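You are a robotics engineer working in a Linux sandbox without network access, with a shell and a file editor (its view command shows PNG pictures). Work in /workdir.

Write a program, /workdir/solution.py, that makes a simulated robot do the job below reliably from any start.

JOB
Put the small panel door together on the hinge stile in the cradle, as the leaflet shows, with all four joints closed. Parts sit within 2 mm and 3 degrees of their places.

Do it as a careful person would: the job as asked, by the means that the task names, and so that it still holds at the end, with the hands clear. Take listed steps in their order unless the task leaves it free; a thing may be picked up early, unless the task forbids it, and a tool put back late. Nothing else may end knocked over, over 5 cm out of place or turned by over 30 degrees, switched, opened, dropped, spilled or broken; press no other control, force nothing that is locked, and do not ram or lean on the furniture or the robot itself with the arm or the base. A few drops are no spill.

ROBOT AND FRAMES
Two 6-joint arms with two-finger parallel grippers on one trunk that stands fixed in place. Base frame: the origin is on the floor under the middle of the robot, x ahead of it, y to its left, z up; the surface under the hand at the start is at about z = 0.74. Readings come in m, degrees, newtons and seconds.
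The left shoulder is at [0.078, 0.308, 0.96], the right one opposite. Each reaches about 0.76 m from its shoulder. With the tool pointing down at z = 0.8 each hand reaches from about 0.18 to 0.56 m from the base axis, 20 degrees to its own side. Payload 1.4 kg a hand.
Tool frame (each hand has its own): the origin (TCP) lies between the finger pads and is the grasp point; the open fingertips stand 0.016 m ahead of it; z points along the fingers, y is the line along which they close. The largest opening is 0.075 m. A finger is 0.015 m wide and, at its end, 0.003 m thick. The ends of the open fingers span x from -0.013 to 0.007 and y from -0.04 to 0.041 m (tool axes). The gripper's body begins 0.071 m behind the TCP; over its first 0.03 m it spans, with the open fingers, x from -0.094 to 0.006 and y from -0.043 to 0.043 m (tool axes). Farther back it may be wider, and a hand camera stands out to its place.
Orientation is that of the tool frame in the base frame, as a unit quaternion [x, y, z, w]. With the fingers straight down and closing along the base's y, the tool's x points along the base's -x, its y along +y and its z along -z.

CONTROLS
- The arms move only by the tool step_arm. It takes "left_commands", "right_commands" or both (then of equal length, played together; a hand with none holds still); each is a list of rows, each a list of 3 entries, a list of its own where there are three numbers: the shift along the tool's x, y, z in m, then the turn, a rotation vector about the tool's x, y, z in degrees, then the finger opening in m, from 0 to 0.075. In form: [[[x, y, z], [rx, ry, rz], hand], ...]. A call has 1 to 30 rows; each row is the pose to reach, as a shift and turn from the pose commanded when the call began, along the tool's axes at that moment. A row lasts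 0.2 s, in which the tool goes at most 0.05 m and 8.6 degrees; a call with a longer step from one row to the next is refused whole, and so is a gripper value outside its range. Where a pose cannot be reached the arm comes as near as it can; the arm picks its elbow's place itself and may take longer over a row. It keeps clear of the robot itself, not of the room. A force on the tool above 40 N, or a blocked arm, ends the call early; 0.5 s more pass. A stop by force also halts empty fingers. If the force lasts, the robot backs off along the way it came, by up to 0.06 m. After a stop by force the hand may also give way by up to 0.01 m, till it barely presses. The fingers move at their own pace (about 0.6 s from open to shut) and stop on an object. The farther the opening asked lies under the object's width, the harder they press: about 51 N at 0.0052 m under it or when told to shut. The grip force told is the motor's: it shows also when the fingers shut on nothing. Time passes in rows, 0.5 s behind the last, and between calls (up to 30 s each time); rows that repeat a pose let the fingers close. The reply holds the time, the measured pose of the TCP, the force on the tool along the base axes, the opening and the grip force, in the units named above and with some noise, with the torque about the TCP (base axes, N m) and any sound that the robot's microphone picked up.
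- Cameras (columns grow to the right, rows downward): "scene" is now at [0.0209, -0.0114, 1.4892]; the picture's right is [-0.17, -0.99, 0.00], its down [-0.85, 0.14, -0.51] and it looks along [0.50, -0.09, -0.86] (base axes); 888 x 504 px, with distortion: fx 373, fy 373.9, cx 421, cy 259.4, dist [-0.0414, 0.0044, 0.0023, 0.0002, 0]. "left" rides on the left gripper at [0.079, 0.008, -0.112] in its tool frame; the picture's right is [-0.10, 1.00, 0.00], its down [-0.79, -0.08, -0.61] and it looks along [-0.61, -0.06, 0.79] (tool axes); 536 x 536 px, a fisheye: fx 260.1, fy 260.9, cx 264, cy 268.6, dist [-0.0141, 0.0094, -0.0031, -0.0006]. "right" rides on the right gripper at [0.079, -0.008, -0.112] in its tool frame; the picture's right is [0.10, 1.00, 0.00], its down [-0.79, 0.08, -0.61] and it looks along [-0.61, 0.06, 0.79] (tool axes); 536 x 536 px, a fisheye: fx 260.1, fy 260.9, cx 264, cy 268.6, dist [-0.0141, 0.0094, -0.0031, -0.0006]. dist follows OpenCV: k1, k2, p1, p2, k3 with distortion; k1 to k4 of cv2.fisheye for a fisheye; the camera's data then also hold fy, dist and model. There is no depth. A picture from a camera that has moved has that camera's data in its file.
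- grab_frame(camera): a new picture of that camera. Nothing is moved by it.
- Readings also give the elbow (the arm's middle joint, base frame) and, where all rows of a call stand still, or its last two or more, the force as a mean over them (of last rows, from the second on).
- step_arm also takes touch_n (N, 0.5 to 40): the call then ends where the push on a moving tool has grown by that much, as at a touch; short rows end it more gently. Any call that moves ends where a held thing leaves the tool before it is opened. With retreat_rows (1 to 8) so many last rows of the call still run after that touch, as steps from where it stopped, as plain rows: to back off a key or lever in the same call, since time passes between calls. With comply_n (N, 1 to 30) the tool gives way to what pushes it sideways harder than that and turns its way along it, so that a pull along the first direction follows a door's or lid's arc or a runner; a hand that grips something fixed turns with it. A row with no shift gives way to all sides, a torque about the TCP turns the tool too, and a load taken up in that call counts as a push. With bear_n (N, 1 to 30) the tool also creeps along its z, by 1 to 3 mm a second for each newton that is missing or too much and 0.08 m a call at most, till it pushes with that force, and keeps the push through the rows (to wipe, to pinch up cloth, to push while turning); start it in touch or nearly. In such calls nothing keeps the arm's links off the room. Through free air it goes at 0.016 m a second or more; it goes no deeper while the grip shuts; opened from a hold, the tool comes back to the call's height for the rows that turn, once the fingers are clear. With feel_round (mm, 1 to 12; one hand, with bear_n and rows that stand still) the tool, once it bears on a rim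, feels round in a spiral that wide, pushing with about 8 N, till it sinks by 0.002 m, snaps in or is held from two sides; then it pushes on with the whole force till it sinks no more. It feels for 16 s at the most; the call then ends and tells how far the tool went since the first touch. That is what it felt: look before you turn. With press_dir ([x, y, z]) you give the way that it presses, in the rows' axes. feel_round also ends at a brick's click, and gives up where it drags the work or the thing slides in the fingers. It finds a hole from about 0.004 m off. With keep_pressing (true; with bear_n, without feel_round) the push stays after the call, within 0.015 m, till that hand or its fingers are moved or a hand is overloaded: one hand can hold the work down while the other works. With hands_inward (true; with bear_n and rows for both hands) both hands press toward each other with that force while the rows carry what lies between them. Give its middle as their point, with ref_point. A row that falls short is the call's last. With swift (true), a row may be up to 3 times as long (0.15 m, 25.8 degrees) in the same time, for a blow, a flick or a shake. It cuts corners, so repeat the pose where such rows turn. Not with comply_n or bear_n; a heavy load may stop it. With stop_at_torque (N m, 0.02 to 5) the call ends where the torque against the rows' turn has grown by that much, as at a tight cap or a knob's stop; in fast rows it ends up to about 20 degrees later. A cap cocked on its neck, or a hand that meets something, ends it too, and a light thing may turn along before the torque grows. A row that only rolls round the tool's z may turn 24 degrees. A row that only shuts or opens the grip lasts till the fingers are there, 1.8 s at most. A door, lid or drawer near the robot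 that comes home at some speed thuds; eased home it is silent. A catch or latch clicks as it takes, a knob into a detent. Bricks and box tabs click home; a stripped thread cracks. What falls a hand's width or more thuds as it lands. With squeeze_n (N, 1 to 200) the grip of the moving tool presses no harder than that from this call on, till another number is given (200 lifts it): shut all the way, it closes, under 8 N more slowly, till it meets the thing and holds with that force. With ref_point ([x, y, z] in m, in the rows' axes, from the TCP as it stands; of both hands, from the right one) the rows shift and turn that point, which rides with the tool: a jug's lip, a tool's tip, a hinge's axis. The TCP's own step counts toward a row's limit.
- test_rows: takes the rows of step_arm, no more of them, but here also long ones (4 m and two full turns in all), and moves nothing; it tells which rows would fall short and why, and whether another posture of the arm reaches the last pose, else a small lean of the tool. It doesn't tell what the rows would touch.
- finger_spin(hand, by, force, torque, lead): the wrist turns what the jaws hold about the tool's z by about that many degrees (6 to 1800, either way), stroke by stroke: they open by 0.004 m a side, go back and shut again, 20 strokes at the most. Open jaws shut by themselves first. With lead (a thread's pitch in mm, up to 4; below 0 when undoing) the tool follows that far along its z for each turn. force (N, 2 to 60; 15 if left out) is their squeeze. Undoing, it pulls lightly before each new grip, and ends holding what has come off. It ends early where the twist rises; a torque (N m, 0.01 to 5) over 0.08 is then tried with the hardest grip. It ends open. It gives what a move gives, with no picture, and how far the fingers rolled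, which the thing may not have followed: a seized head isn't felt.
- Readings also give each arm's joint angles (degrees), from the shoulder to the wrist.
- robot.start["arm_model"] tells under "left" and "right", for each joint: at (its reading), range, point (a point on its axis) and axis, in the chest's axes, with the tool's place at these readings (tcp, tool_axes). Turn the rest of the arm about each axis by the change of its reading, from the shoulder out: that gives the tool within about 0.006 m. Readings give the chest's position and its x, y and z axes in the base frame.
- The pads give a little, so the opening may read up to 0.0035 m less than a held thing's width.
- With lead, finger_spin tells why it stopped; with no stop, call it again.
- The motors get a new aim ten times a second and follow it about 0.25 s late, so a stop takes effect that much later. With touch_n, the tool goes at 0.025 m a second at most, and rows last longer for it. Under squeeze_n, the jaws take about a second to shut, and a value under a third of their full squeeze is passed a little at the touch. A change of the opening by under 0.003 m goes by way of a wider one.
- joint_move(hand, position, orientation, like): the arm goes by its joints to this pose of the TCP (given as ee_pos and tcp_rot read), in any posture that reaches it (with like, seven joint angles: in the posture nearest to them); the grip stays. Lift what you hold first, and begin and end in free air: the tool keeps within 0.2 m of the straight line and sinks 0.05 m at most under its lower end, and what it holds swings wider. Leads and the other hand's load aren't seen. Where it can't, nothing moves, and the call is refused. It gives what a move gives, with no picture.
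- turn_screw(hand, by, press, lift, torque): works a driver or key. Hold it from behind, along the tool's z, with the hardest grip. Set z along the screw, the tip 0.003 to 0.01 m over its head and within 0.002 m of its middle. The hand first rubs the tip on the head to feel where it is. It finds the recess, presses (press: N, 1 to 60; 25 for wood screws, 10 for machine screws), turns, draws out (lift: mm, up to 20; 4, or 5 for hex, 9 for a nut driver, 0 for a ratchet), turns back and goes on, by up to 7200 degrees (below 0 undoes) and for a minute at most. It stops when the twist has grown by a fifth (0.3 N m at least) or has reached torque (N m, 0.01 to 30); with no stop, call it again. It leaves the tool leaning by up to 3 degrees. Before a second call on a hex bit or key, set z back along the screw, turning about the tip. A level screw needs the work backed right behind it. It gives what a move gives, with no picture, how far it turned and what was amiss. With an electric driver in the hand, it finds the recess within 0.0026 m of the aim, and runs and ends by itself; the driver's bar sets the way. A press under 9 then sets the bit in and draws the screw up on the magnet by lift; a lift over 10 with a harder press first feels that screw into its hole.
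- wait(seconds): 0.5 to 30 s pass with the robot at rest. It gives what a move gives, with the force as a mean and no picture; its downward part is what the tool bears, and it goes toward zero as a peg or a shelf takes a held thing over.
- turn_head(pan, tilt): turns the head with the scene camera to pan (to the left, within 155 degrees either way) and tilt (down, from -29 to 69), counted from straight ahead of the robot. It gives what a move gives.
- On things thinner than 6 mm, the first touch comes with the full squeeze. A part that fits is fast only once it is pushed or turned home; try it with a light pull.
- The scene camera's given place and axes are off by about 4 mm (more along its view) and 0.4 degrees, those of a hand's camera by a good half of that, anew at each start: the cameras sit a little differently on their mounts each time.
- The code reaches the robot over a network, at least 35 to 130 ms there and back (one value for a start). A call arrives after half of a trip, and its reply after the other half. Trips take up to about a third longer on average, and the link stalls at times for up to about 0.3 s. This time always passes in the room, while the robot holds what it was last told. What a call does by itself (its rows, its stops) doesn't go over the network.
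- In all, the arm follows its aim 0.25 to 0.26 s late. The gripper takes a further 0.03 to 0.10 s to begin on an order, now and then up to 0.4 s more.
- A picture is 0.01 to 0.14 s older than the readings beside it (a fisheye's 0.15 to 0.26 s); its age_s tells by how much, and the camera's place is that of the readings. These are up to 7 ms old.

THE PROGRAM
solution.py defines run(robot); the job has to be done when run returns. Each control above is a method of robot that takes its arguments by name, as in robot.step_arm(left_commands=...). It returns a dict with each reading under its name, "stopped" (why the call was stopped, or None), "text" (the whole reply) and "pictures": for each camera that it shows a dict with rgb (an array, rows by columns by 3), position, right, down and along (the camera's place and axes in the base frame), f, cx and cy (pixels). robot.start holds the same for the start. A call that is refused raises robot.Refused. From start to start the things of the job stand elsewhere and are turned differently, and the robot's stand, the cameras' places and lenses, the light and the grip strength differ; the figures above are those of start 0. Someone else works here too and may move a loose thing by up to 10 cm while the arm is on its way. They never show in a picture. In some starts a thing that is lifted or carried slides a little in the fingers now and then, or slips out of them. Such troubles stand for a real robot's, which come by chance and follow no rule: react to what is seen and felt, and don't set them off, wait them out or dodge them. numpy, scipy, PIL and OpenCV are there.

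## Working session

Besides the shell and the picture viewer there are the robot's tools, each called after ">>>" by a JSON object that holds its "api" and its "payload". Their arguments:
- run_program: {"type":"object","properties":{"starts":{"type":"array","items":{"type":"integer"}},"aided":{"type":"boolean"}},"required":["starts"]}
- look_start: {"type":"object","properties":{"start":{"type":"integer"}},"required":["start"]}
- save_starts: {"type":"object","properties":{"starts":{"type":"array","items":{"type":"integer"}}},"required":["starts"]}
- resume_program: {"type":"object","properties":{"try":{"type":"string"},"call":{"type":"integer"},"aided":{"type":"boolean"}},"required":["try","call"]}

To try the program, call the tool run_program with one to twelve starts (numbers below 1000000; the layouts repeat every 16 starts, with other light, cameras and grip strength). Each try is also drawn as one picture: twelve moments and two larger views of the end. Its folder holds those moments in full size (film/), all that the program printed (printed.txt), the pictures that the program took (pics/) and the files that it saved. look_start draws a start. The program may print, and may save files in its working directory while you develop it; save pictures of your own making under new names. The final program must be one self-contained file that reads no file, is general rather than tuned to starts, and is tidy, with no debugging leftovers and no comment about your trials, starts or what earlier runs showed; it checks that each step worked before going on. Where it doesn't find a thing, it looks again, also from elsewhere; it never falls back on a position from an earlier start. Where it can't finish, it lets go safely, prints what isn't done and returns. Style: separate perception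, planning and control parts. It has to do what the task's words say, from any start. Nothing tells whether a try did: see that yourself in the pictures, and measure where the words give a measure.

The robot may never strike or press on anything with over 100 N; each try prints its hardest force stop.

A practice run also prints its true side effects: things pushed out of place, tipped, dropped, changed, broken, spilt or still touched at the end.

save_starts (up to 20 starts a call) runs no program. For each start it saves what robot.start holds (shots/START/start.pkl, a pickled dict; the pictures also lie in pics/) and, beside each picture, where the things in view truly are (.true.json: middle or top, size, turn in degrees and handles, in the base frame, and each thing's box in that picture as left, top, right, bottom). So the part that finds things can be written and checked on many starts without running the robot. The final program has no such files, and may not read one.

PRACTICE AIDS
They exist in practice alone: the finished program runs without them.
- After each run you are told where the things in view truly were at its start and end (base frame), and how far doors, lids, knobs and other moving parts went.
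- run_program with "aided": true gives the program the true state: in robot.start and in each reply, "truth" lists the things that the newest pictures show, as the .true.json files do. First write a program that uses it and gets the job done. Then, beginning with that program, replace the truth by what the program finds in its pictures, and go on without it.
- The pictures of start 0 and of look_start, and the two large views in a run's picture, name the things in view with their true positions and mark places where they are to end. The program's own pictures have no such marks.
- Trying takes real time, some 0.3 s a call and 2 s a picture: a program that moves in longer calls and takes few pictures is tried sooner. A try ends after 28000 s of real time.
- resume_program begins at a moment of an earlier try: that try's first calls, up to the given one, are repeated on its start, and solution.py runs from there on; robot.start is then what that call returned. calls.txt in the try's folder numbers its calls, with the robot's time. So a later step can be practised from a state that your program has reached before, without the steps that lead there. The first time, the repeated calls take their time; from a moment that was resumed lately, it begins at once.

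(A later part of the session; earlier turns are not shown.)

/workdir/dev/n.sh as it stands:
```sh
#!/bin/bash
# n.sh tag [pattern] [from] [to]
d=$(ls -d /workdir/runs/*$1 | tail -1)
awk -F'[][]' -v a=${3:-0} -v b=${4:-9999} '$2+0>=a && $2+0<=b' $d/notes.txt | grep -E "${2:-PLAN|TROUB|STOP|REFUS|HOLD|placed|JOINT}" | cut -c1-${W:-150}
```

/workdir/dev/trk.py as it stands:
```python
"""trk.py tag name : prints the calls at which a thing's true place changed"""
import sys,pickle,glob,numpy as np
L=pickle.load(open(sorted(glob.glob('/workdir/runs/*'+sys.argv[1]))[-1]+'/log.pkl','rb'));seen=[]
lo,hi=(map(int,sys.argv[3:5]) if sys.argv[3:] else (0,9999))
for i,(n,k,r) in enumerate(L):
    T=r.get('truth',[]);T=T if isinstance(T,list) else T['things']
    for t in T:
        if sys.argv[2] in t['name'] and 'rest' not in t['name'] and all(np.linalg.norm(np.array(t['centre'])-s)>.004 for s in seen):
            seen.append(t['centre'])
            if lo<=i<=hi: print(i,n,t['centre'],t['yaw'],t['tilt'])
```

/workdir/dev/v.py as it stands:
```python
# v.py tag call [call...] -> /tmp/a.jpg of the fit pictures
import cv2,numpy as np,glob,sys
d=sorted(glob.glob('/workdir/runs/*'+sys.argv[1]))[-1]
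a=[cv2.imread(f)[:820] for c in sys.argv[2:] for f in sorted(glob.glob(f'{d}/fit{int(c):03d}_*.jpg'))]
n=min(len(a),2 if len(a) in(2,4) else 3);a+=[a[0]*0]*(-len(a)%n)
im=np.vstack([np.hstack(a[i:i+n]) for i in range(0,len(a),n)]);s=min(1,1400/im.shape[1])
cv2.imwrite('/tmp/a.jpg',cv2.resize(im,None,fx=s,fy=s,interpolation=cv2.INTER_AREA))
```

```bash
cd /workdir/dev; python trk.py 032_start234 rail 110 215;  W=180 ./n.sh 032_start234 'HOLD|feet|AGAIN|find_load|settle' 138 212; python v.py 032_start234 133 137 138
```

```text
132 step_arm [0.597, 0.12, 0.785] 103.0 91
134 step_arm [0.394, 0.164, 0.804] 22.0 135
142 step_arm [0.394, 0.165, 0.819] 22.0 134
149 step_arm [0.371, 0.026, 0.946] 20.0 106
150 step_arm [0.365, 0.025, 0.938] 19.0 107
151 step_arm [0.368, 0.023, 0.946] 19.0 106
179 step_arm [0.496, -0.132, 0.903] 90.0 2
180 step_arm [0.496, -0.13, 0.913] 91.0 1
181 step_arm [0.5, -0.128, 0.912] 90.0 0
187 step_arm [0.5, -0.128, 0.88] 90.0 0
197 step_arm [0.5, -0.127, 0.869] 90.0 0
200 step_arm [0.5, -0.127, 0.86] 90.0 0
203 step_arm [0.5, -0.127, 0.852] 90.0 0
[138]     feet [10.3  3.9 47.6 10.3  3.9 47.6] tilt [ -0.2 -43.8  -0.7] F [1.3 1.4 5.1] est-true [-1.6 -1.5  0.8] tilt 134
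[144]   settle [ 0.6 -5.2 -2.2  1.7 -1.4  1.2] 5.4mm 0.53 bias [0. 0. 0. 0. 0. 0.]
[148] HOLDING rail 2 True
[150]   settle [  0.4  -1.1  -2.4 -12.    0.2   3.8] 6.9mm 1.41 bias [0. 0. 0. 0. 0. 0.]
[157] find_load [16.  -0.3 41.3  0.2 -1.3  0.1] False 0.5031928105172336 (np.float64(0.2685383102377348), np.int64(147))
[167]   settle [  0.9  -1.1  -8.6  12.1  -2.2 -10.4] 4.9mm 0.85 bias [-0.5 -2.5  6.2 -8.8  0.8  7.3]
[180]   settle [  0.   -1.8   3.7 -16.3   3.3   8.6] 5.5mm 1.84 bias [-1.   1.8 -4.1 13.8 -1.  -9.2]
[184]   settle [-0.9  0.1  2.8  5.4 -1.2 -5.4] 4.8mm 0.83 bias [ 0.3 -1.2 -1.5 -6.5  0.1  2.9]
[186]     feet [ 1.8 -0.9 60.   1.8 -0.9 60. ] tilt [ 0.3 -0.3 -0.1] F [-0.3 -0.5 -0.5] est-true [ 0.8  0.5 -0. ] tilt 0
[189]     feet [ 1.1 -0.3 28.3  1.1 -0.3 28.3] tilt [ 0.  -0.1 -0.1] F [-1.9 -0.1  0. ] est-true [0.4 0.7 0.3] tilt 0
[193]     feet [-0.1  1.9 29.5 -0.1  1.9 29.5] tilt [-0.2  0.1  0.1] F [-0.3 -1.2  0.1] est-true [0.6 0.5 0.5] tilt 1
[196]     feet [-0.1 -0.3 28.2 -0.1 -0.3 28.2] tilt [ 0.  -0.  -0.1] F [-0.1 -0.8  0.6] est-true [0.4 0.7 0.2] tilt 0
[199]     feet [-1.1 -0.8 17.7 -1.1 -0.8 17.7] tilt [ 0.1  0.2 -0.3] F [-0.5  0.4 -0.2] est-true [-0.4  0.2  0.7] tilt 0
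[202]     feet [ 0.1 -1.1  8.7  0.1 -1.1  8.7] tilt [ 0.3 -0.  -0.1] F [0.4 0.3 0.7] est-true [0.6 0.3 0.7] tilt 0
[205]     feet [ 0.2 -0.9  0.7  0.2 -0.9  0.7] tilt [ 0.2 -0.   0.1] F [1.4 0.1 0.5] est-true [0.7 0.4 0.7] tilt 0
```

View /tmp/a.jpg

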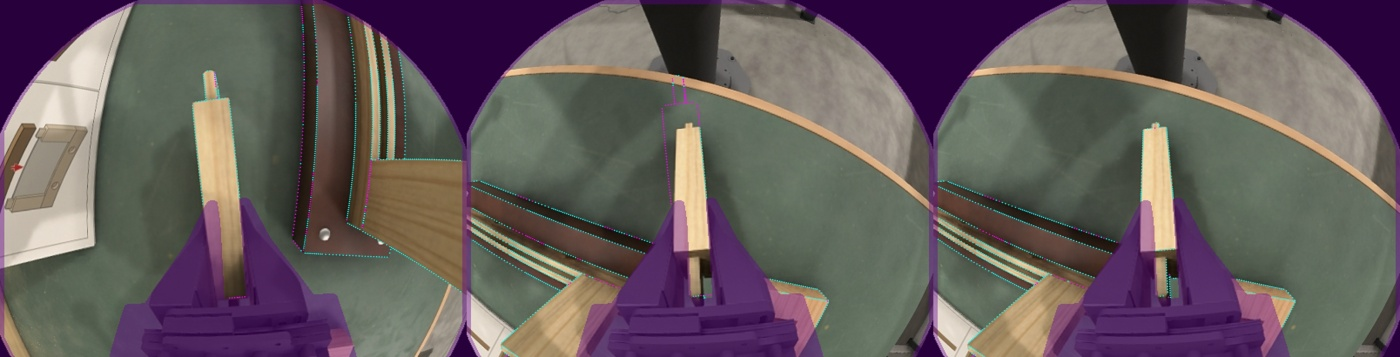

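```bash
cd /workdir/dev; cat p1_geo.py p2_parts.py p3_robot.py
```

```text
"""Assembles the panel door: both rails into the hinge stile, the panel between them, the plain stile on top."""
import collections
import contextlib
import copy
import itertools

import cv2
import numpy as np
from scipy import ndimage
from scipy.spatial.transform import Rotation


class Trouble(Exception):
    """A step could not be planned or did not work."""


# ======================================================================================================
# Geometry
# ======================================================================================================

EX, EY, UP = np.eye(3)
MM = 0.001
DEG = np.pi / 180
RANDOM = np.random.default_rng(0)


def unit(v):
    v = np.asarray(v, float)
    return v / np.linalg.norm(v)


def directions(vectors):
    return vectors / np.linalg.norm(vectors, axis=-1, keepdims=True)


def pose(R=None, p=(0, 0, 0)):
    T = np.eye(4)
    if R is not None:
        T[:3, :3] = R
    T[:3, 3] = p
    return T


def inv(T):
    return pose(T[:3, :3].T, -T[:3, :3].T @ T[:3, 3])


def rot(vector):
    return cv2.Rodrigues(np.asarray(vector, float))[0]


def rotvec(T):
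    R = T[:3, :3]
    v = np.array([R[2, 1] - R[1, 2], R[0, 2] - R[2, 0], R[1, 0] - R[0, 1]]) / 2
    s, c = np.linalg.norm(v), (np.trace(R) - 1) / 2
    if c < -0.99:
        return Rotation.from_matrix(R).as_rotvec()
    return v * np.arctan2(s, c) / s if s > 1e-12 else v


def apply(T, points):
    return np.asarray(points, float) @ T[:3, :3].T + T[:3, 3]


def place(T, points):
    """Points of a frame for each of a stack of poses."""
    return (T[:, :3].reshape(-1, 4) @ np.vstack([points.T, np.ones(len(points))])).reshape(-1, 3, len(points)).swapaxes(1, 2)


def shifted(T, d):
    return pose(T[:3, :3], T[:3, 3] + d)


def turned(T, vector, about):
    R = rot(vector)
    return pose(R @ T[:3, :3], about + R @ (T[:3, 3] - about))


def nudged(T, d):
    """T shifted by d[:3] and turned about its own origin by d[3:], both along the base axes."""
    return pose(rot(d[3:]) @ T[:3, :3], T[:3, 3] + d[:3])


def difference(A, B):
    """The nudge that takes B to A."""
    return np.concatenate([A[:3, 3] - B[:3, 3], rotvec(A[:3, :3] @ B[:3, :3].T)])


def apart(A, B):
    d = difference(A, B)
    return np.linalg.norm(d[:3]), np.linalg.norm(d[3:])


def blend(A, B, s):
    return nudged(A, s * difference(B, A))


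def frame(p, z, y):
    z = unit(z)
    y = unit(np.asarray(y, float) - z * np.dot(y, z))
    return pose(np.column_stack([np.cross(y, z), y, z]), p)


def skew(v):
    return np.array([[0, -v[2], v[1]], [v[2], 0, -v[0]], [-v[1], v[0], 0]])


def spread(shift, turn, axes=None):
    """Covariance of a nudge from standard deviations in mm and degrees."""
    cov = np.diag(np.concatenate([np.ones(3) * shift * MM, np.ones(3) * turn * DEG]) ** 2)
    if axes is None:
        return cov
    Q = np.kron(np.eye(2), axes[:3, :3])
    return Q @ cov @ Q.T


# ======================================================================================================
# The parts and their shapes
# ======================================================================================================

TABLE_Z = 0.74
WOOD, RED, WHITE = range(3)


def box(x, y, z):
    """Two corners from three ranges in mm; a single number stands for a range symmetric about zero."""
    return np.array([(-r, r) if np.isscalar(r) else r for r in (x, y, z)], float).T * MM


class Shape:
    """Blocks with slots cut out of them, kept as solid boxes and as sample points on edges and faces."""

    def __init__(self, blocks, slots=(), materials=None):
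        self.blocks = np.array(blocks)
        self.slots = np.array(slots).reshape(-1, 2, 3)
        self.materials = np.array(materials or [WOOD] * len(blocks))
        self.bounds = np.array([self.blocks[:, 0].min(0), self.blocks[:, 1].max(0)])
        self.corners = np.array([list(itertools.product(*block.T)) for block in self.blocks])
        grid = [np.unique(np.concatenate([self.blocks, self.slots])[:, :, k].round(7)) for k in range(3)]
        middles = np.stack(np.meshgrid(*[(g[1:] + g[:-1]) / 2 for g in grid], indexing='ij'), -1)
        solid = self._within(self.blocks, middles).any(-1) & ~self._within(self.slots, middles).any(-1)
        self.boxes = self._merge(grid, solid.copy())
        self.lines = list(self._lines(grid, np.pad(solid, 1)))
        self._sample_edges()
        self._sample_faces()

    @staticmethod
    def _within(boxes, points):
        return ((points[..., None, :] > boxes[:, 0]) & (points[..., None, :] < boxes[:, 1])).all(-1)

    @staticmethod
    def _merge(grid, solid):
        boxes = []
        while solid.any():
            lo = np.argwhere(solid)[0]
            hi = lo + 1
            for k in range(3):
                while hi[k] < solid.shape[k]:
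                    more = hi + np.eye(3, dtype=int)[k]
                    if not solid[tuple(map(slice, lo, more))].all():
                        break
                    hi = more
            solid[tuple(map(slice, lo, hi))] = False
            boxes.append([[grid[k][c[k]] for k in range(3)] for c in (lo, hi)])
        return np.array(boxes)

    @staticmethod
    def _lines(grid, solid):
        """Yields each edge as its two ends, the normals of its two faces and whether it is convex."""
        axis = np.eye(3)
        for k in range(3):
            a, b = (k + 1) % 3, (k + 2) % 3
            cells = np.transpose(solid, (a, b, k))
            for i, j in itertools.product(range(len(grid[a])), range(len(grid[b]))):
                base, start = axis[a] * grid[a][i] + axis[b] * grid[b][j], 0
                for around, run in itertools.groupby(map(tuple, cells[i:i + 2, j:j + 2, 1:-1].reshape(4, -1).T)):
                    end = start + len(list(run))
                    if sum(around) in (1, 3):
                        convex = sum(around) == 1
                        odd, s = around.index(convex), 1 if convex else -1
                        yield (base + axis[k] * grid[k][start], base + axis[k] * grid[k][end],
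                               s * axis[a] * (1 - 2 * (odd // 2)), s * axis[b] * (1 - 2 * (odd % 2)), convex)
                    start = end

    def _material_at(self, point):
        return self.materials[self._within(self.blocks, point).argmax()]

    def _sample_edges(self):
        rows, e = [], 0.2 * MM
        for number, (p, q, n1, n2, convex) in enumerate(self.lines):
            middle, length = (p + q) / 2, np.linalg.norm(q - p)
            if convex:
                slotted = [self._within(self.slots, middle + e * (a - b)).any()
                           and self._within(self.blocks, middle + e * (a - b)).any() for a, b in ((n1, n2), (n2, n1))]
                if all(slotted):
                    continue
                dark = n1 * slotted[0] + n2 * slotted[1]
                material = self._material_at(middle - e * (n1 + n2))
            else:
                first, second = self._material_at(middle + e * (n1 - n2)), self._material_at(middle + e * (n2 - n1))
                if first == second:
                    continue
                dark, material = np.zeros(3), min(first, second)
                if first != material:
                    n1, n2 = n2, n1
            count = max(1, int((length - 2 * MM) / (1.5 * MM)))
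            for i in range(count):
                s = 0.5 + (i - (count - 1) / 2) * 1.5 * MM / length
                rows.append([*(p + s * (q - p)), *unit(q - p), *n1, *n2, *dark, convex, material, number, i - count // 2])
        rows = np.array(rows)
        self.points, self.along, self.n1, self.n2, self.dark = (rows[:, 3 * i:3 * i + 3] for i in range(5))
        self.convex = rows[:, 15] > 0
        self.material, self.line, self.order = rows[:, 16:].astype(int).T

    def _sample_faces(self):
        rows = []
        for (lo, hi), material in zip(self.blocks, self.materials):
            ticks = [np.linspace(a, b, 2 * max(1, round((b - a) / (9 * MM))) + 1)[1::2] for a, b in zip(lo, hi)]
            for k, side in itertools.product(range(3), (0, 1)):
                normal = np.eye(3)[k] * (2 * side - 1)
                face = ticks[:k] + [[(lo, hi)[side][k]]] + ticks[k + 1:]
                rows += [[*p, *normal, material] for p in itertools.product(*face)]
        rows = np.array(rows)
        outside = ~self._within(self.blocks, rows[:, :3] + 0.1 * MM * rows[:, 3:6]).any(-1)
        rows = rows[outside & ~self._within(self.slots, rows[:, :3] - 0.1 * MM * rows[:, 3:6]).any(-1)]
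        rows = np.random.default_rng(0).permutation(rows)[:300]
        self.skin, self.skin_normal, self.skin_material = rows[:, :3], rows[:, 3:6], rows[:, 6].astype(int)


CRADLE = Shape([box(165, 40, (-57, -23)), box(140, 9.5, (-23, 0))], [box(132.3, 3.4, (-8, 1))], [RED, WOOD])
RAIL = Shape([box(22.5, 9.5, 55), box(14.5, 3.1, 76.8)], [box((14.5, 23), 3.4, 56)])
PANEL = Shape([box(102, 3, 62)], materials=[WHITE])
STILE = Shape([box(140, 9.5, 22.5)], [box(132.3, 3.4, (-23, -14.5))])
RAIL_REST = Shape([box(45, 75, 15)], [box(16.5, (36, 44), (-8, 16)), box(16.5, (-44, -36), (-8, 16))])
PANEL_REST = Shape([box(60, 75, 15)], [box(61, (36, 44), (-7, 16)), box(61, (-50.5, -29.5), (3, 16))])
FULL_REST = Shape([box(60, 75, 15), box(102, (37, 43), (-7, 117)), box(140, (-49.5, -30.5), (3, 48))], materials=[WOOD, WHITE, WOOD])
SLOTS = {PANEL: np.array([0, 40, 55]) * MM, STILE: np.array([0, -40, 25.5]) * MM}
HOMES = {RAIL: [pose(None, [-0.1175, 0, 0.055]), pose(rot(UP * np.pi), [0.1175, 0, 0.055])],
         PANEL: [pose(None, 0.055 * UP)], STILE: [pose(None, 0.1325 * UP)]}  # Places in the door, in the cradle's frame.
GROOVE_AXES = {RAIL: np.eye(3), STILE: rot(EY * np.pi / 2)}  # x points out of the grooved face, z runs along the groove.
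LEAFLET = Shape([box(213, 1, (-50, 255))], materials=[WHITE])
LEAFLET_STAND = Shape([box(213, (-1, 70), (-50, 255))], materials=[WHITE])
THINGS = {'cradle': CRADLE, 'leaflet': LEAFLET, 'panel rest': PANEL_REST, 'rail rest': RAIL_REST,
          'panel': PANEL, 'stile': STILE, 'rail 1': RAIL, 'rail 2': RAIL}


def stance(shape, roll=0, pitch=0, lift=0, spin=0):
    """The pose of a shape on the bench, turned about its own y by spin, about z by roll and then about the base's x by pitch."""
    R = rot(EX * pitch * DEG) @ rot(UP * roll * DEG) @ rot(EY * spin * DEG)
    return pose(R, UP * (TABLE_Z + lift * MM - (shape.corners @ R[2]).min()))


STANCES = {CRADLE: [stance(CRADLE)], RAIL_REST: [stance(RAIL_REST)], PANEL_REST: [stance(PANEL_REST)],
           FULL_REST: [stance(FULL_REST)], LEAFLET: [stance(LEAFLET, pitch=-31)],
           RAIL: [stance(RAIL, 0, 90), stance(RAIL, 90, 90), stance(RAIL), stance(RAIL, 0, 90, 19), stance(RAIL, 0, 90, 32),
                  stance(RAIL, 90, 72)] + [stance(RAIL, 0, pitch) for pitch in (58, 68, 78)],
           PANEL: [stance(PANEL, lift=8), stance(PANEL, 0, 90), stance(PANEL, 0, 90, 30)]
           + [stance(PANEL, 0, pitch, spin=spin) for pitch in (30, 58, 76) for spin in (0, 40, 90, 140)],
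           STILE: [stance(STILE, lift=18), stance(STILE), stance(STILE, 0, 90), stance(STILE, 0, 90, 20), stance(STILE, 0, 90, 32),
                   stance(STILE, 0, 50), stance(STILE, 0, 78, spin=90), stance(STILE, spin=12), stance(STILE, 0, 60, spin=25)]}


class Body:
    """A thing with its estimated pose and the covariance of that.

    A seated part is anchored to its place. Of a rail or stile, groove is the evidence that its groove is on the side assumed.
    """

    def __init__(self, name, shape, T, cov=None):
        self.name, self.shape, self.T = name, shape, T
        self.cov = spread(3, 2) if cov is None else cov
        self.groove, self.doubtful, self.anchor = 0.0, False, None

    def at(self, T):
        moved = Body(self.name, self.shape, T, self.cov)
        moved.groove = self.groove
        return moved

    @property
    def groove_frame(self):
        return self.T @ pose(GROOVE_AXES[self.shape])

    def face_groove(self):
        """Turns the part's frame round if the groove was seen on its other side."""
        if self.groove < 0:
            self.T, self.groove, self.anchor = self.T @ pose(rot(GROOVE_AXES[self.shape][:, 2] * np.pi)), -self.groove, None

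    @property
    def corners(self):
        return apply(self.T, self.shape.corners.reshape(-1, 3))

    def _local(self, points):
        back = inv(self.T).astype(np.float32)
        return back[:3, :3] @ np.reshape(points, (-1, 3)).astype(np.float32, copy=False).T + back[:3, 3:]

    def distance(self, points):
        """Signed distance of each point from the outline, with the slots taken as filled."""
        local, nearest = self._local(points), np.inf
        for lo, hi in self.shape.blocks[..., None].astype(np.float32):
            d = np.maximum(lo - local, local - hi)
            nearest = np.minimum(nearest, np.sqrt((np.maximum(d, 0) ** 2).sum(0)) + np.minimum(d.max(0), 0))
        return nearest.reshape(points.shape[:-1])

    def hides(self, eye, points):
        """Which of the points lie behind solid wood as seen from the eye."""
        eye = self._local(eye)
        ray = self._local(points) - eye
        ray = np.where(np.abs(ray) < 1e-9, 1e-9, ray)
        a, b = (self.shape.boxes[..., None].swapaxes(0, 1).astype(np.float32) - eye) / ray
        enter, leave = np.minimum(a, b).max(1), np.maximum(a, b).min(1)
        return ((enter < leave) & (enter < 1) & (leave > 0)).any(0)


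# ======================================================================================================
# The robot's build: kinematics and outline
# ======================================================================================================

SIDES = {'left': 1.0, 'right': -1.0}
Q_LOW = np.array([-148, -88, 2, -88, 2, -118]) * DEG
Q_HIGH = np.array([173, 118, 175, 88, 178, 118]) * DEG
STIFFNESS = np.array([80, 80, 80, 10, 10, 10.0])
UPPER_ARM, FOREARM, FOREARM_SET = 0.264, np.hypot(0.245, 0.06), np.arctan2(0.06, 0.245)
WRIST = np.array([-0.044, 0, -0.1663])
CAMERA_BALLS = np.array([(x, 0, -122, 13) for x in (0, 25, 50)] + [(84, y, -120, 24) for y in (-6, 6)]) * MM
HAND_BLOCKS = Shape([box((-94, 6), 43, (-170, -63)), box((-55, 7), 40, (-63, -25))])
LINK = Shape([box(42, 42, 42)])
OPEN = 0.075


def forward(side, q):
    """The tool's pose for joint angles or a stack of them."""
    s, q = SIDES[side], np.asarray(q)
    c, n, zero = np.cos(q[..., 0:1]), -s * np.sin(q[..., 0:1]), 0 * q[..., 0:1]
    out, across = np.concatenate([c, n, zero], -1), np.concatenate([-n, c, zero], -1)

    def toward(angle):
        return out * np.sin(angle) + UP * np.cos(angle)

    pitch, swing, roll = q[..., 1:4].sum(-1, keepdims=True), s * (q[..., 4:5] - np.pi / 2), -s * q[..., 5:6]
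    z = toward(pitch) * np.cos(swing) + across * np.sin(swing)
    under = toward(pitch + np.pi / 2)
    x = under * np.cos(roll) + np.cross(z, under) * np.sin(roll)
    wrist = ([.06, .3 * s, .96] + .02 * out + UPPER_ARM * toward(q[..., 1:2])
             + FOREARM * toward(q[..., 1:2] + q[..., 2:3] - FOREARM_SET) + .074 * toward(pitch))
    T = np.zeros(q.shape[:-1] + (4, 4))
    T[..., :3, :] = np.stack([x, np.cross(z, x), z, wrist - WRIST[0] * x - WRIST[2] * z], -1)
    T[..., 3, 3] = 1
    return T


def jacobian(side, q, point=None):
    """Nudge of a point riding with the tool, the TCP by default, per radian of each joint."""
    T, *moved = forward(side, q + np.vstack([np.zeros(6), 1e-6 * np.eye(6)]))
    rider = np.eye(4) if point is None else inv(T) @ pose(None, point)
    return np.array([difference(M @ rider, T @ rider) for M in moved]).T / 1e-6


def joints(side, T):
    """Joint angles for a tool pose or a stack of them; NaN where the arm is too short."""
    s = SIDES[side]
    x, z = T[..., :3, 0], T[..., :3, 2]
    w = T[..., :3, 3] + T[..., :3, :3] @ WRIST - [.06, .3 * s, .96]
    heading = np.arctan2(w[..., 1], w[..., 0])
    c, n = np.cos(heading), np.sin(heading)
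    pitch = np.arctan2(-z[..., 2], z[..., 0] * c + z[..., 1] * n)
    swing = np.arcsin(np.clip(z[..., 1] * c - z[..., 0] * n, -1, 1))
    top = np.stack([c * np.sin(pitch), n * np.sin(pitch), np.cos(pitch)], -1)
    roll = np.arctan2(-(np.cross(top, x) * z).sum(-1), -(top * x).sum(-1))
    out = np.hypot(w[..., 0], w[..., 1]) - .02 - .074 * np.cos(pitch)
    high = w[..., 2] + .074 * np.sin(pitch)
    d = np.hypot(out, high)
    d = np.where((d < UPPER_ARM + FOREARM - 1e-6) & (d > 0.05), d, np.nan)
    shoulder = np.arctan2(out, high) - np.arccos((UPPER_ARM ** 2 + d * d - FOREARM ** 2) / (2 * UPPER_ARM * d))
    elbow = np.pi - np.arccos((UPPER_ARM ** 2 + FOREARM ** 2 - d * d) / (2 * UPPER_ARM * FOREARM)) + FOREARM_SET
    return np.stack([-s * heading, shoulder, elbow, pitch - shoulder - elbow + np.pi / 2, np.pi / 2 + s * swing, -s * roll], -1)


def slack(q):
    """Degrees that the joints have left to their limits, the stretched elbow included."""
    room = np.minimum(q - Q_LOW, Q_HIGH - q)
    room[..., 2] = np.minimum(room[..., 2], 0.5 * (q[..., 2] - FOREARM_SET) - 6 * DEG)
    return np.nan_to_num(room.min(-1) / DEG, nan=-99.0)


def camera_mount(side):
    s = SIDES[side]
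    return frame([0.079, 0.0083 * s, -0.1125], [-0.6077, -0.0588 * s, 0.792], [-0.7884, -0.0749 * s, -0.6105])


def hand_outline(width):
    """Convex pieces of the fingers and the gripper's body, as corner points in the tool frame."""
    def section(s, z, back, thick):
        return [(x, s * (width / 2 / MM + y), z) for x in (-back, 7) for y in (0, thick)]

    pieces = []
    for s in (1, -1):
        pieces += [section(s, 16, 8, 3) + section(s, -25, 42, 11), section(s, -25, 42, 11) + section(s, -62, 70, 24) + section(s, -70, 75, 24)]
    pieces.append(list(itertools.product((-94, 6), (-43, 43), (-63, -95))))
    pieces.append(list(itertools.product((-74, -14), (-30, 30), (-95, -170))))
    return [np.array(piece) * MM for piece in pieces]


def wire(corners, count=5):
    """Points along all chords of a convex piece, so that its outline stays right in a fisheye."""
    return np.vstack([np.linspace(a, b, count) for a, b in itertools.combinations(corners, 2)])


def hand_balls(width):
    """Centres and radii of balls that fill out a hand, in the tool frame; the camera's are for either side."""
    balls = []
    for s in (1, -1):
        for z, back, thick in ((14.5, 8, 3), (4, 17, 5), (-8, 28, 7), (-25, 42, 11), (-42, 55, 16), (-60, 70, 24)):
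            r = thick / 2
            balls += [(x, s * (width / 2 / MM + r), z, r) for x in np.linspace(r - back, 7 - r, 2 if z > 0 else 3)]
    balls += [(x, y, -77, 15) for x in (-80, -56, -32, -8) for y in (-31, 0, 31)]
    balls += [(-44, 0, z, 33) for z in (-112, -140, -166)]
    balls = np.vstack([np.array(balls) * MM, CAMERA_BALLS])
    return balls[:, :3], balls[:, 3]


def arm_balls(side, q):
    """Centres and radii of balls along the links, for a stack of joint angles."""
    s = SIDES[side]
    out = np.stack([np.cos(q[:, 0]), -s * np.sin(q[:, 0]), 0 * q[:, 0]], -1)

    def toward(angle):
        return out * np.sin(angle)[:, None] + UP * np.cos(angle)[:, None]

    shoulder = [.06, .3 * s, .96] + .02 * out
    elbow = shoulder + UPPER_ARM * toward(q[:, 1])
    wrist = elbow + FOREARM * toward(q[:, 1] + q[:, 2] - FOREARM_SET)
    pitch = q[:, 1:4].sum(1)
    swivel = wrist + .074 * toward(pitch) + .05 * toward(pitch - np.pi / 2)
    centres = [(shoulder + elbow) / 2, elbow] + [elbow + k * (wrist - elbow) for k in (.25, .5, .75, 1)] + [(wrist + swivel) / 2, swivel]
    return np.stack(centres, 1), np.array([.05, .06, .05, .045, .04, .042, .042, .04])
```

```bash
cd /workdir/dev; cat p4_vision.py
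```

```text
# ======================================================================================================
# Perception: pictures, and fitting shapes to them
# ======================================================================================================

def smooth_step(x, lo, hi):
    return np.clip((x - lo) / (hi - lo), 0, 1)


def sample(image, pixels):
    """Bilinear values of an image at an array of pixel positions."""
    flat = pixels.reshape(-1, 2).astype(np.float32)
    padded = np.zeros((-(-max(len(flat), 1) // 1024) * 1024, 2), np.float32)
    padded[:len(flat)] = flat
    values = cv2.remap(image, padded.reshape(-1, 1024, 2), None, cv2.INTER_LINEAR, borderMode=cv2.BORDER_REPLICATE)
    return values.reshape(len(padded), -1)[:len(flat)].reshape(pixels.shape[:-1] + image.shape[2:])


class View:
    """One picture with its camera model, its estimated pose T and maps of what each pixel may show."""

    def __init__(self, picture, table_tint=None):
        self.lens = picture
        along = unit(picture['along'])
        right = unit(picture['right'] - along * (along @ picture['right']))
        self.read = pose(np.column_stack([right, np.cross(along, right), along]), picture['position'])
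        self.T = self.read.copy()
        rgb = picture['rgb'].astype(np.float32)
        self.size = np.array(rgb.shape[1::-1])
        self.free = np.zeros(rgb.shape[:2], np.float32)
        self.free[3:-3, 3:-3] = 1
        if picture['model'] == 'fisheye':
            self.free *= ndimage.binary_erosion(ndimage.binary_fill_holes(cv2.medianBlur(picture['rgb'], 5).max(-1) > 7), iterations=5)
        self.colour = rgb @ np.array([[.33, 1, .5], [.34, -1, .5], [.33, 0, -1]], np.float32)
        soft = np.log(cv2.GaussianBlur(rgb, (0, 0), 0.7) + 3)
        tint = np.dstack([soft[..., 0] - soft[..., 1], soft[..., 2] - soft[..., 1], soft[..., 1]])
        self.tint = self._table_tint(tint) if table_tint is None else table_tint
        self.redness, blueness, light = np.moveaxis(tint - self.tint.astype(np.float32), -1, 0)
        ratio = -blueness / np.maximum(self.redness, 0.05)
        self.table = 1 - smooth_step(self.redness, 0.05, 0.11)
        red = smooth_step(self.redness, 0.28, 0.4) * (1 - smooth_step(ratio, 0.24, 0.36)) * (1 - smooth_step(light, 0.0, 0.3))
        wood = smooth_step(self.redness, 0.12, 0.22) * smooth_step(-blueness, 0.02, 0.08) * (1 - red)
        glare = smooth_step(rgb[..., 0], 246, 253) * smooth_step(rgb[..., 1] - rgb[..., 2], 10, 25)
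        self.table *= 1 - glare
        white = (1 - self.table) * (1 - red) * (1 - wood) * smooth_step(light, -1.1, -0.6)
        self.light, self.blank = light, smooth_step(rgb[..., 0], 240, 252)
        self.maps = np.dstack([np.maximum(wood, glare), red, white]).astype(np.float32)

    def _table_tint(self, tint):
        """The colour of the green bench top, against which all other colours are judged."""
        usable = tint[(self.free > 0) & (tint[..., 2] > np.log(45))]
        green = usable[:, 0] + 0.5 * usable[:, 1]
        return np.median(usable[green < np.percentile(green, 4) + 0.03], axis=0)

    def image_of(self, points):
        """Pixels of points given in the camera's own frame."""
        lens, k = self.lens, [float(k) for k in self.lens['dist']]
        x, y, z = np.moveaxis(points, -1, 0)
        if lens['model'] == 'fisheye':
            r = np.sqrt(x * x + y * y) + 1e-12
            t = np.minimum(np.arctan2(r, z), 1.6)
            s = t * (1 + t * t * (k[0] + t * t * (k[1] + t * t * (k[2] + t * t * k[3])))) / r
            u, v = x * s, y * s
        else:
            z = np.maximum(z, np.sqrt(x * x + y * y) / 2.2 + 1e-9)
            x, y = x / z, y / z
            r2 = x * x + y * y
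            s = 1 + r2 * (k[0] + r2 * (k[1] + r2 * k[4]))
            u, v = x * s + 2 * k[2] * x * y + k[3] * (r2 + 2 * x * x), y * s + k[2] * (r2 + 2 * y * y) + 2 * k[3] * x * y
        return np.stack([lens['f'] * u + lens['cx'], lens['fy'] * v + lens['cy']], -1)

    def project(self, points):
        return self.image_of((points - self.T[:3, 3]) @ self.T[:3, :3])

    def rays(self, pixels):
        """Unit directions in the base frame through the pixels."""
        lens = self.lens
        K = np.array([[lens['f'], 0, lens['cx']], [0, lens['fy'], lens['cy']], [0, 0, 1.0]])
        undistort = cv2.fisheye.undistortPoints if lens['model'] == 'fisheye' else cv2.undistortPoints
        flat = undistort(np.asarray(pixels, float).reshape(-1, 1, 2), K, np.asarray(lens['dist'], float))[:, 0]
        d = np.column_stack([flat, np.ones(len(flat))])
        return d / np.linalg.norm(d, axis=1, keepdims=True) @ self.T[:3, :3].T

    def on_plane(self, pixels, z):
        d = self.rays(pixels)
        return self.T[:3, 3] + d * ((z - self.T[2, 3]) / np.minimum(d[:, 2], -1e-3))[:, None]

    def paint(self, outlines, margin=0):
        """A mask of the convex outlines, which are given as pixels."""
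        mask = np.zeros(self.free.shape, np.uint8)
        for pixels in outlines:
            cv2.fillConvexPoly(mask, cv2.convexHull(np.round(pixels * 16).astype(np.int32)), 1, shift=4)
        return cv2.dilate(mask, cv2.getStructuringElement(cv2.MORPH_ELLIPSE, (2 * margin + 1,) * 2))

    def cover(self, outlines, margin):
        """Marks the convex outlines, given as pixels, as hidden."""
        self.free *= 1 - self.paint(outlines, margin)

    def unhidden(self, points, bodies):
        seen = np.ones(len(points), bool)
        for body in bodies:
            seen[seen] = ~body.hides(self.T[:3, 3], points[seen])
        return seen


class Edges:
    """The edge points of one body that a view should show, and what is to be expected across each."""

    def __init__(self, view, body, bodies, spacing=4.0, masked=True):
        self.view, self.body = view, body
        shape, R, eye = body.shape, body.T[:3, :3], view.T[:3, 3]
        points = apply(body.T, shape.points)
        sight = eye - points
        sight /= np.linalg.norm(sight, axis=1, keepdims=True)
        n1, n2 = shape.n1 @ R.T, shape.n2 @ R.T
        f1, f2 = (n1 * sight).sum(1), (n2 * sight).sum(1)
        pixels = view.project(points)
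        tangent = view.project(points + 1.5 * MM * shape.along @ R.T) - pixels
        pitch = np.linalg.norm(tangent, axis=1) + 1e-6
        stride = 2 ** np.round(np.log2(np.maximum(spacing / pitch, 1))).astype(int)
        keep = (shape.order % stride == 0) & (pitch > 0.25) & np.where(shape.convex, np.maximum(f1, f2), np.minimum(f1, f2)).clip(0).astype(bool)
        if masked:
            keep &= sample(view.free, pixels) > 0.99
        keep[keep] = view.unhidden((points + 0.15 * MM * (n1 + n2))[keep], bodies)
        self.index = np.flatnonzero(keep)
        self.local, self.pixels, self.material = shape.points[keep], pixels[keep], shape.material[keep]
        self.tangent = tangent[keep] / pitch[keep, None]
        self.normal = self.tangent[:, ::-1] * [1, -1]
        points, n1, n2, convex = points[keep], n1[keep], n2[keep], shape.convex[keep]

        def across(direction):
            return np.sign(((view.project(points + 0.1 * MM * direction) - self.pixels) * self.normal).sum(1))

        self.dark = across(shape.dark[keep] @ R.T) * shape.dark[keep].any(1)
        outline = ~convex | (np.minimum(f1, f2)[keep] <= 0.03)
        self.outward = across(np.where(convex[:, None], n1 + n2, -n1)) * outline * (self.dark == 0)
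        self.grazing = np.minimum(np.abs(f1), np.abs(f2))[keep]

    def __len__(self):
        return len(self.local)

    def measure(self, reach):
        """Finds, within reach pixels across each edge point, the strongest steps of colour."""
        view = self.view
        offsets = np.arange(-reach - 2, reach + 2.01, 0.5)
        across = self.pixels[:, None] + offsets[:, None] * self.normal[:, None]
        strip = across[:, :, None] + np.array([-1.4, 0, 1.4])[:, None] * self.tangent[:, None, None]
        colour = sample(view.colour, strip).mean(2)
        step = colour[:, 3:-1] - colour[:, 1:-3] + 0.6 * (colour[:, 4:] - colour[:, :-4])
        size = np.sqrt((step ** 2) @ np.array([1, 2.5, 1.5], np.float32))
        peak = (size[:, 1:-1] > size[:, :-2]) & (size[:, 1:-1] >= size[:, 2:])
        bend = np.minimum(size[:, :-2] - 2 * size[:, 1:-1] + size[:, 2:], -1e-6)
        place = offsets[3:-3] + 0.25 * np.clip((size[:, :-2] - size[:, 2:]) / bend, -1, 1)
        contrast = size[:, 1:-1] / (colour[:, 3:-3, 0] + 30)
        strength = contrast ** 2 / (contrast ** 2 + 0.2 ** 2)
        kind = np.take_along_axis(sample(view.maps, across), self.material[:, None, None], 2)[..., 0]
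        leaving = (kind[:, :-6] - kind[:, 6:]) * self.outward[:, None]
        leaving = np.where(self.material[:, None] == WHITE, np.maximum(leaving, 0), leaving)
        inner = np.where(self.outward[:, None] > 0, kind[:, :-6], kind[:, 6:])
        factor = np.where(self.outward[:, None] != 0, np.clip(0.15 + 0.35 * inner + 0.5 * leaving, 0.02, 1),
                          0.1 + 0.4 * np.minimum(kind[:, :-6], kind[:, 6:]))
        darker = -step[:, 1:-1, 0] * self.dark[:, None]
        factor = np.where(self.dark[:, None] != 0, np.where(darker > 0, 0.9, 0.02), factor)
        self.strength = strength * factor * peak * (sample(view.free, across[:, 3:-3]) > 0.99)
        best = np.argsort(-self.strength, axis=1)[:, :4]
        self.strength, self.place = np.take_along_axis(self.strength, best, 1), np.take_along_axis(place, best, 1)

    def residuals(self, width):
        """Distance to the likeliest step across each point, and how far it can be trusted."""
        points = apply(self.body.T, self.local)
        gap = self.place - ((self.view.project(points) - self.pixels) * self.normal).sum(1)[:, None]
        weight = self.strength * np.exp(-0.5 * (gap / width) ** 2)
        best = weight.argmax(1)[:, None]
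        return points, np.take_along_axis(gap, best, 1)[:, 0], np.take_along_axis(weight, best, 1)[:, 0]

    def gradient(self, points):
        """Pixels across the edge per metre that a point moves along the base axes."""
        here = self.view.project(points)
        return np.stack([((self.view.project(points + 1e-5 * e) - here) * self.normal).sum(1) for e in np.eye(3)], 1) / 1e-5

    def support(self):
        """Mean agreement of the outline and the slot rims with the picture, from 0 to 1."""
        telling = (self.outward != 0) | (self.dark != 0)
        return float(self.residuals(0.8)[2][telling].mean()) if telling.any() else 0.0


class Fit:
    """Adjusts the poses of bodies and views together until the bodies' edges match the pictures."""

    def __init__(self, views, bodies, others=()):
        self.views, self.bodies, self.all = list(views), list(bodies), list(bodies) + list(others)
        self.nodes, self.priors, self.edges = [], [], []

    def loosen(self, node, cov, T=None, base=None):
        """Lets a pose vary about T, which is given in the frame of base if there is one."""
        if node not in self.nodes:
            self.nodes.append(node)
        if T is None:
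            T = node.T.copy() if base is None else inv(base.T) @ node.T
        self.priors.append((node, base, T, np.linalg.inv(cov)))
        return self

    def _columns(self, node):
        start = 6 * self.nodes.index(node)
        return slice(start, start + 6)

    def _step(self, width):
        n = 6 * len(self.nodes)
        H, g = np.zeros((n, n)), np.zeros(n)
        for edges in self.edges:
            points, gap, weight = edges.residuals(width)
            slope = edges.gradient(points)
            J = np.zeros((len(points), n))
            for node, sign in ((edges.body, 1), (edges.view, -1)):
                if node in self.nodes:
                    J[:, self._columns(node)] = sign * np.hstack([slope, np.cross(points - node.T[:3, 3], slope)])
            weighted = J.T * weight / max(width, 0.8) ** 2
            H += weighted @ J
            g += weighted @ gap
        self.seen = H.copy()
        self.strain = 0.0
        for node, base, T, information in self.priors:
            error = difference(T if base is None else base.T @ T, node.T)
            J = np.zeros((6, n))
            J[:, self._columns(node)] = np.eye(6)
            if base in self.nodes:
                lever = skew(node.T[:3, 3] - base.T[:3, 3])
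                J[:, self._columns(base)] = -np.block([[np.eye(3), -lever], [np.zeros((3, 3)), np.eye(3)]])
            H += J.T @ information @ J
            g += J.T @ information @ error
            self.strain += error @ information @ error
        self.cov = np.linalg.inv(H)
        for node, d in zip(self.nodes, (self.cov @ g).reshape(-1, 6)):
            node.T = nudged(node.T, d)

    def solve(self, widths=(3, 2, 1.2, 0.8)):
        for width in widths:
            self.edges = [e for v in self.views for b in self.bodies if len(e := Edges(v, b, self.all))]
            for edges in self.edges:
                edges.measure(np.ceil(2.5 * width))
            for _ in range(4):
                self._step(width)
        return self

    def support(self, body=None, view=None):
        """Agreement with the pictures, from 0 to 1, and the number of edge points it rests on."""
        chosen = [e for e in self.edges if body in (None, e.body) and view in (None, e.view)]
        counts = [np.count_nonzero((e.outward != 0) | (e.dark != 0)) for e in chosen]
        return sum(e.support() * n for e, n in zip(chosen, counts)) / max(sum(counts), 1), sum(counts)

    def worth(self):
        """How much of the pictures is explained, less what that strains the expectations."""
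        support, count = self.support()
        return support * count - 0.3 * self.strain

    def weakest(self, body):
        """The least agreement with any picture that shows enough of the body; the panel's pale edges count for more."""
        supports = [support for support, count in (self.support(body, view) for view in self.views) if count > 25]
        return float(min(supports, default=1.0)) * (1.6 if body.shape is PANEL else 1)

    def covariance(self, node):
        return self.cov[self._columns(node), self._columns(node)]


def search(node, cov, views, bodies, others=(), keep=3, seed=0):
    """Coarse poses for one view or one body, drawn from cov, at which the bodies' colours match the pictures best."""
    random, origin = np.random.default_rng(seed), node.T[:3, 3]
    root, sets = np.linalg.cholesky(cov), []
    for view, body in itertools.product(views, bodies):
        edges = Edges(view, body, [*bodies, *others], spacing=7.0, masked=False)
        rim = edges.outward != 0
        if rim.any():
            sets.append((view, apply(body.T, edges.local[rim]), (edges.normal * edges.outward[:, None])[rim], edges.material[rim]))
    if not sets:
        return [node.T.copy()]
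    blurred = {}

    def score(draws, blur):
        d = draws @ root.T
        moves = np.tile(np.eye(4), (len(d), 1, 1))
        moves[:, :3, :3] = Rotation.from_rotvec(d[:, 3:]).as_matrix()
        moves[:, :3, 3] = origin + d[:, :3] - moves[:, :3, :3] @ origin
        if node in views:
            moves = np.linalg.inv(moves)
        total = -0.15 * (draws ** 2).sum(1)
        for view, points, outward, material in sets:
            pixels = view.image_of(place(inv(view.T) @ moves, points).astype(np.float32))
            if (view, blur) not in blurred:
                blurred[view, blur] = cv2.GaussianBlur(np.dstack([(view.maps - 0.4) * view.free[..., None], view.light]), (0, 0), blur)
            inner, outer = (sample(blurred[view, blur], pixels + np.float32(s * blur * outward)) for s in (-1.2, 1.2))
            fits = (inner - 0.8 * outer)[:, np.arange(len(points)), material]
            if (material == WHITE).all():
                fits = np.maximum(fits, inner[..., WHITE] * 1.8 * np.tanh(6 * np.abs(inner - outer)[..., 3]) * sample(view.free, pixels))
            total = total + fits.sum(1)
        return total

    draws = np.vstack([np.zeros(6), random.normal(size=(900, 6)) * random.uniform(0.4, 1.3, (900, 1))])
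    for blur, scale, survivors in ((5.0, 0.35, 16), (3.0, 0.2, 12), (3.0, 0.1, 10), (1.6, 0.06, 10), (1.6, 0.03, 10)):
        best = draws[np.argsort(-score(draws, blur))[:survivors]]
        draws = np.vstack([best, np.repeat(best, 25, 0) + scale * random.normal(size=(25 * survivors, 6))])
    found = []
    for draw in draws[np.argsort(-score(draws, 1.6))[:60]]:
        if len(found) < keep and all(np.linalg.norm(draw - other) > 0.3 for other in found):
            found.append(draw)
    return [nudged(node.T, root @ draw) for draw in found]


def align(node, cov, views, bodies, others, mean=None):
    """Moves a view or a body to the best fit that starts from its own pose or a searched one. Returns that fit's worth."""
    def fitted(start):
        node.T = start
        fit = Fit(views, bodies, others).loosen(node, cov, expected if mean is None else mean).solve((3, 1.5))
        return fit.worth(), node.T, fit.support()[0]

    expected = node.T
    trials = [fitted(expected)]
    if trials[0][2] < 0.5 or np.trace(cov[:3, :3]) > (9 * MM) ** 2:
        node.T = expected
        trials += [fitted(start) for start in search(node, cov, views, bodies, others, keep=2)]
    worth, node.T, _ = max(trials, key=lambda trial: trial[0])
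    return worth
```

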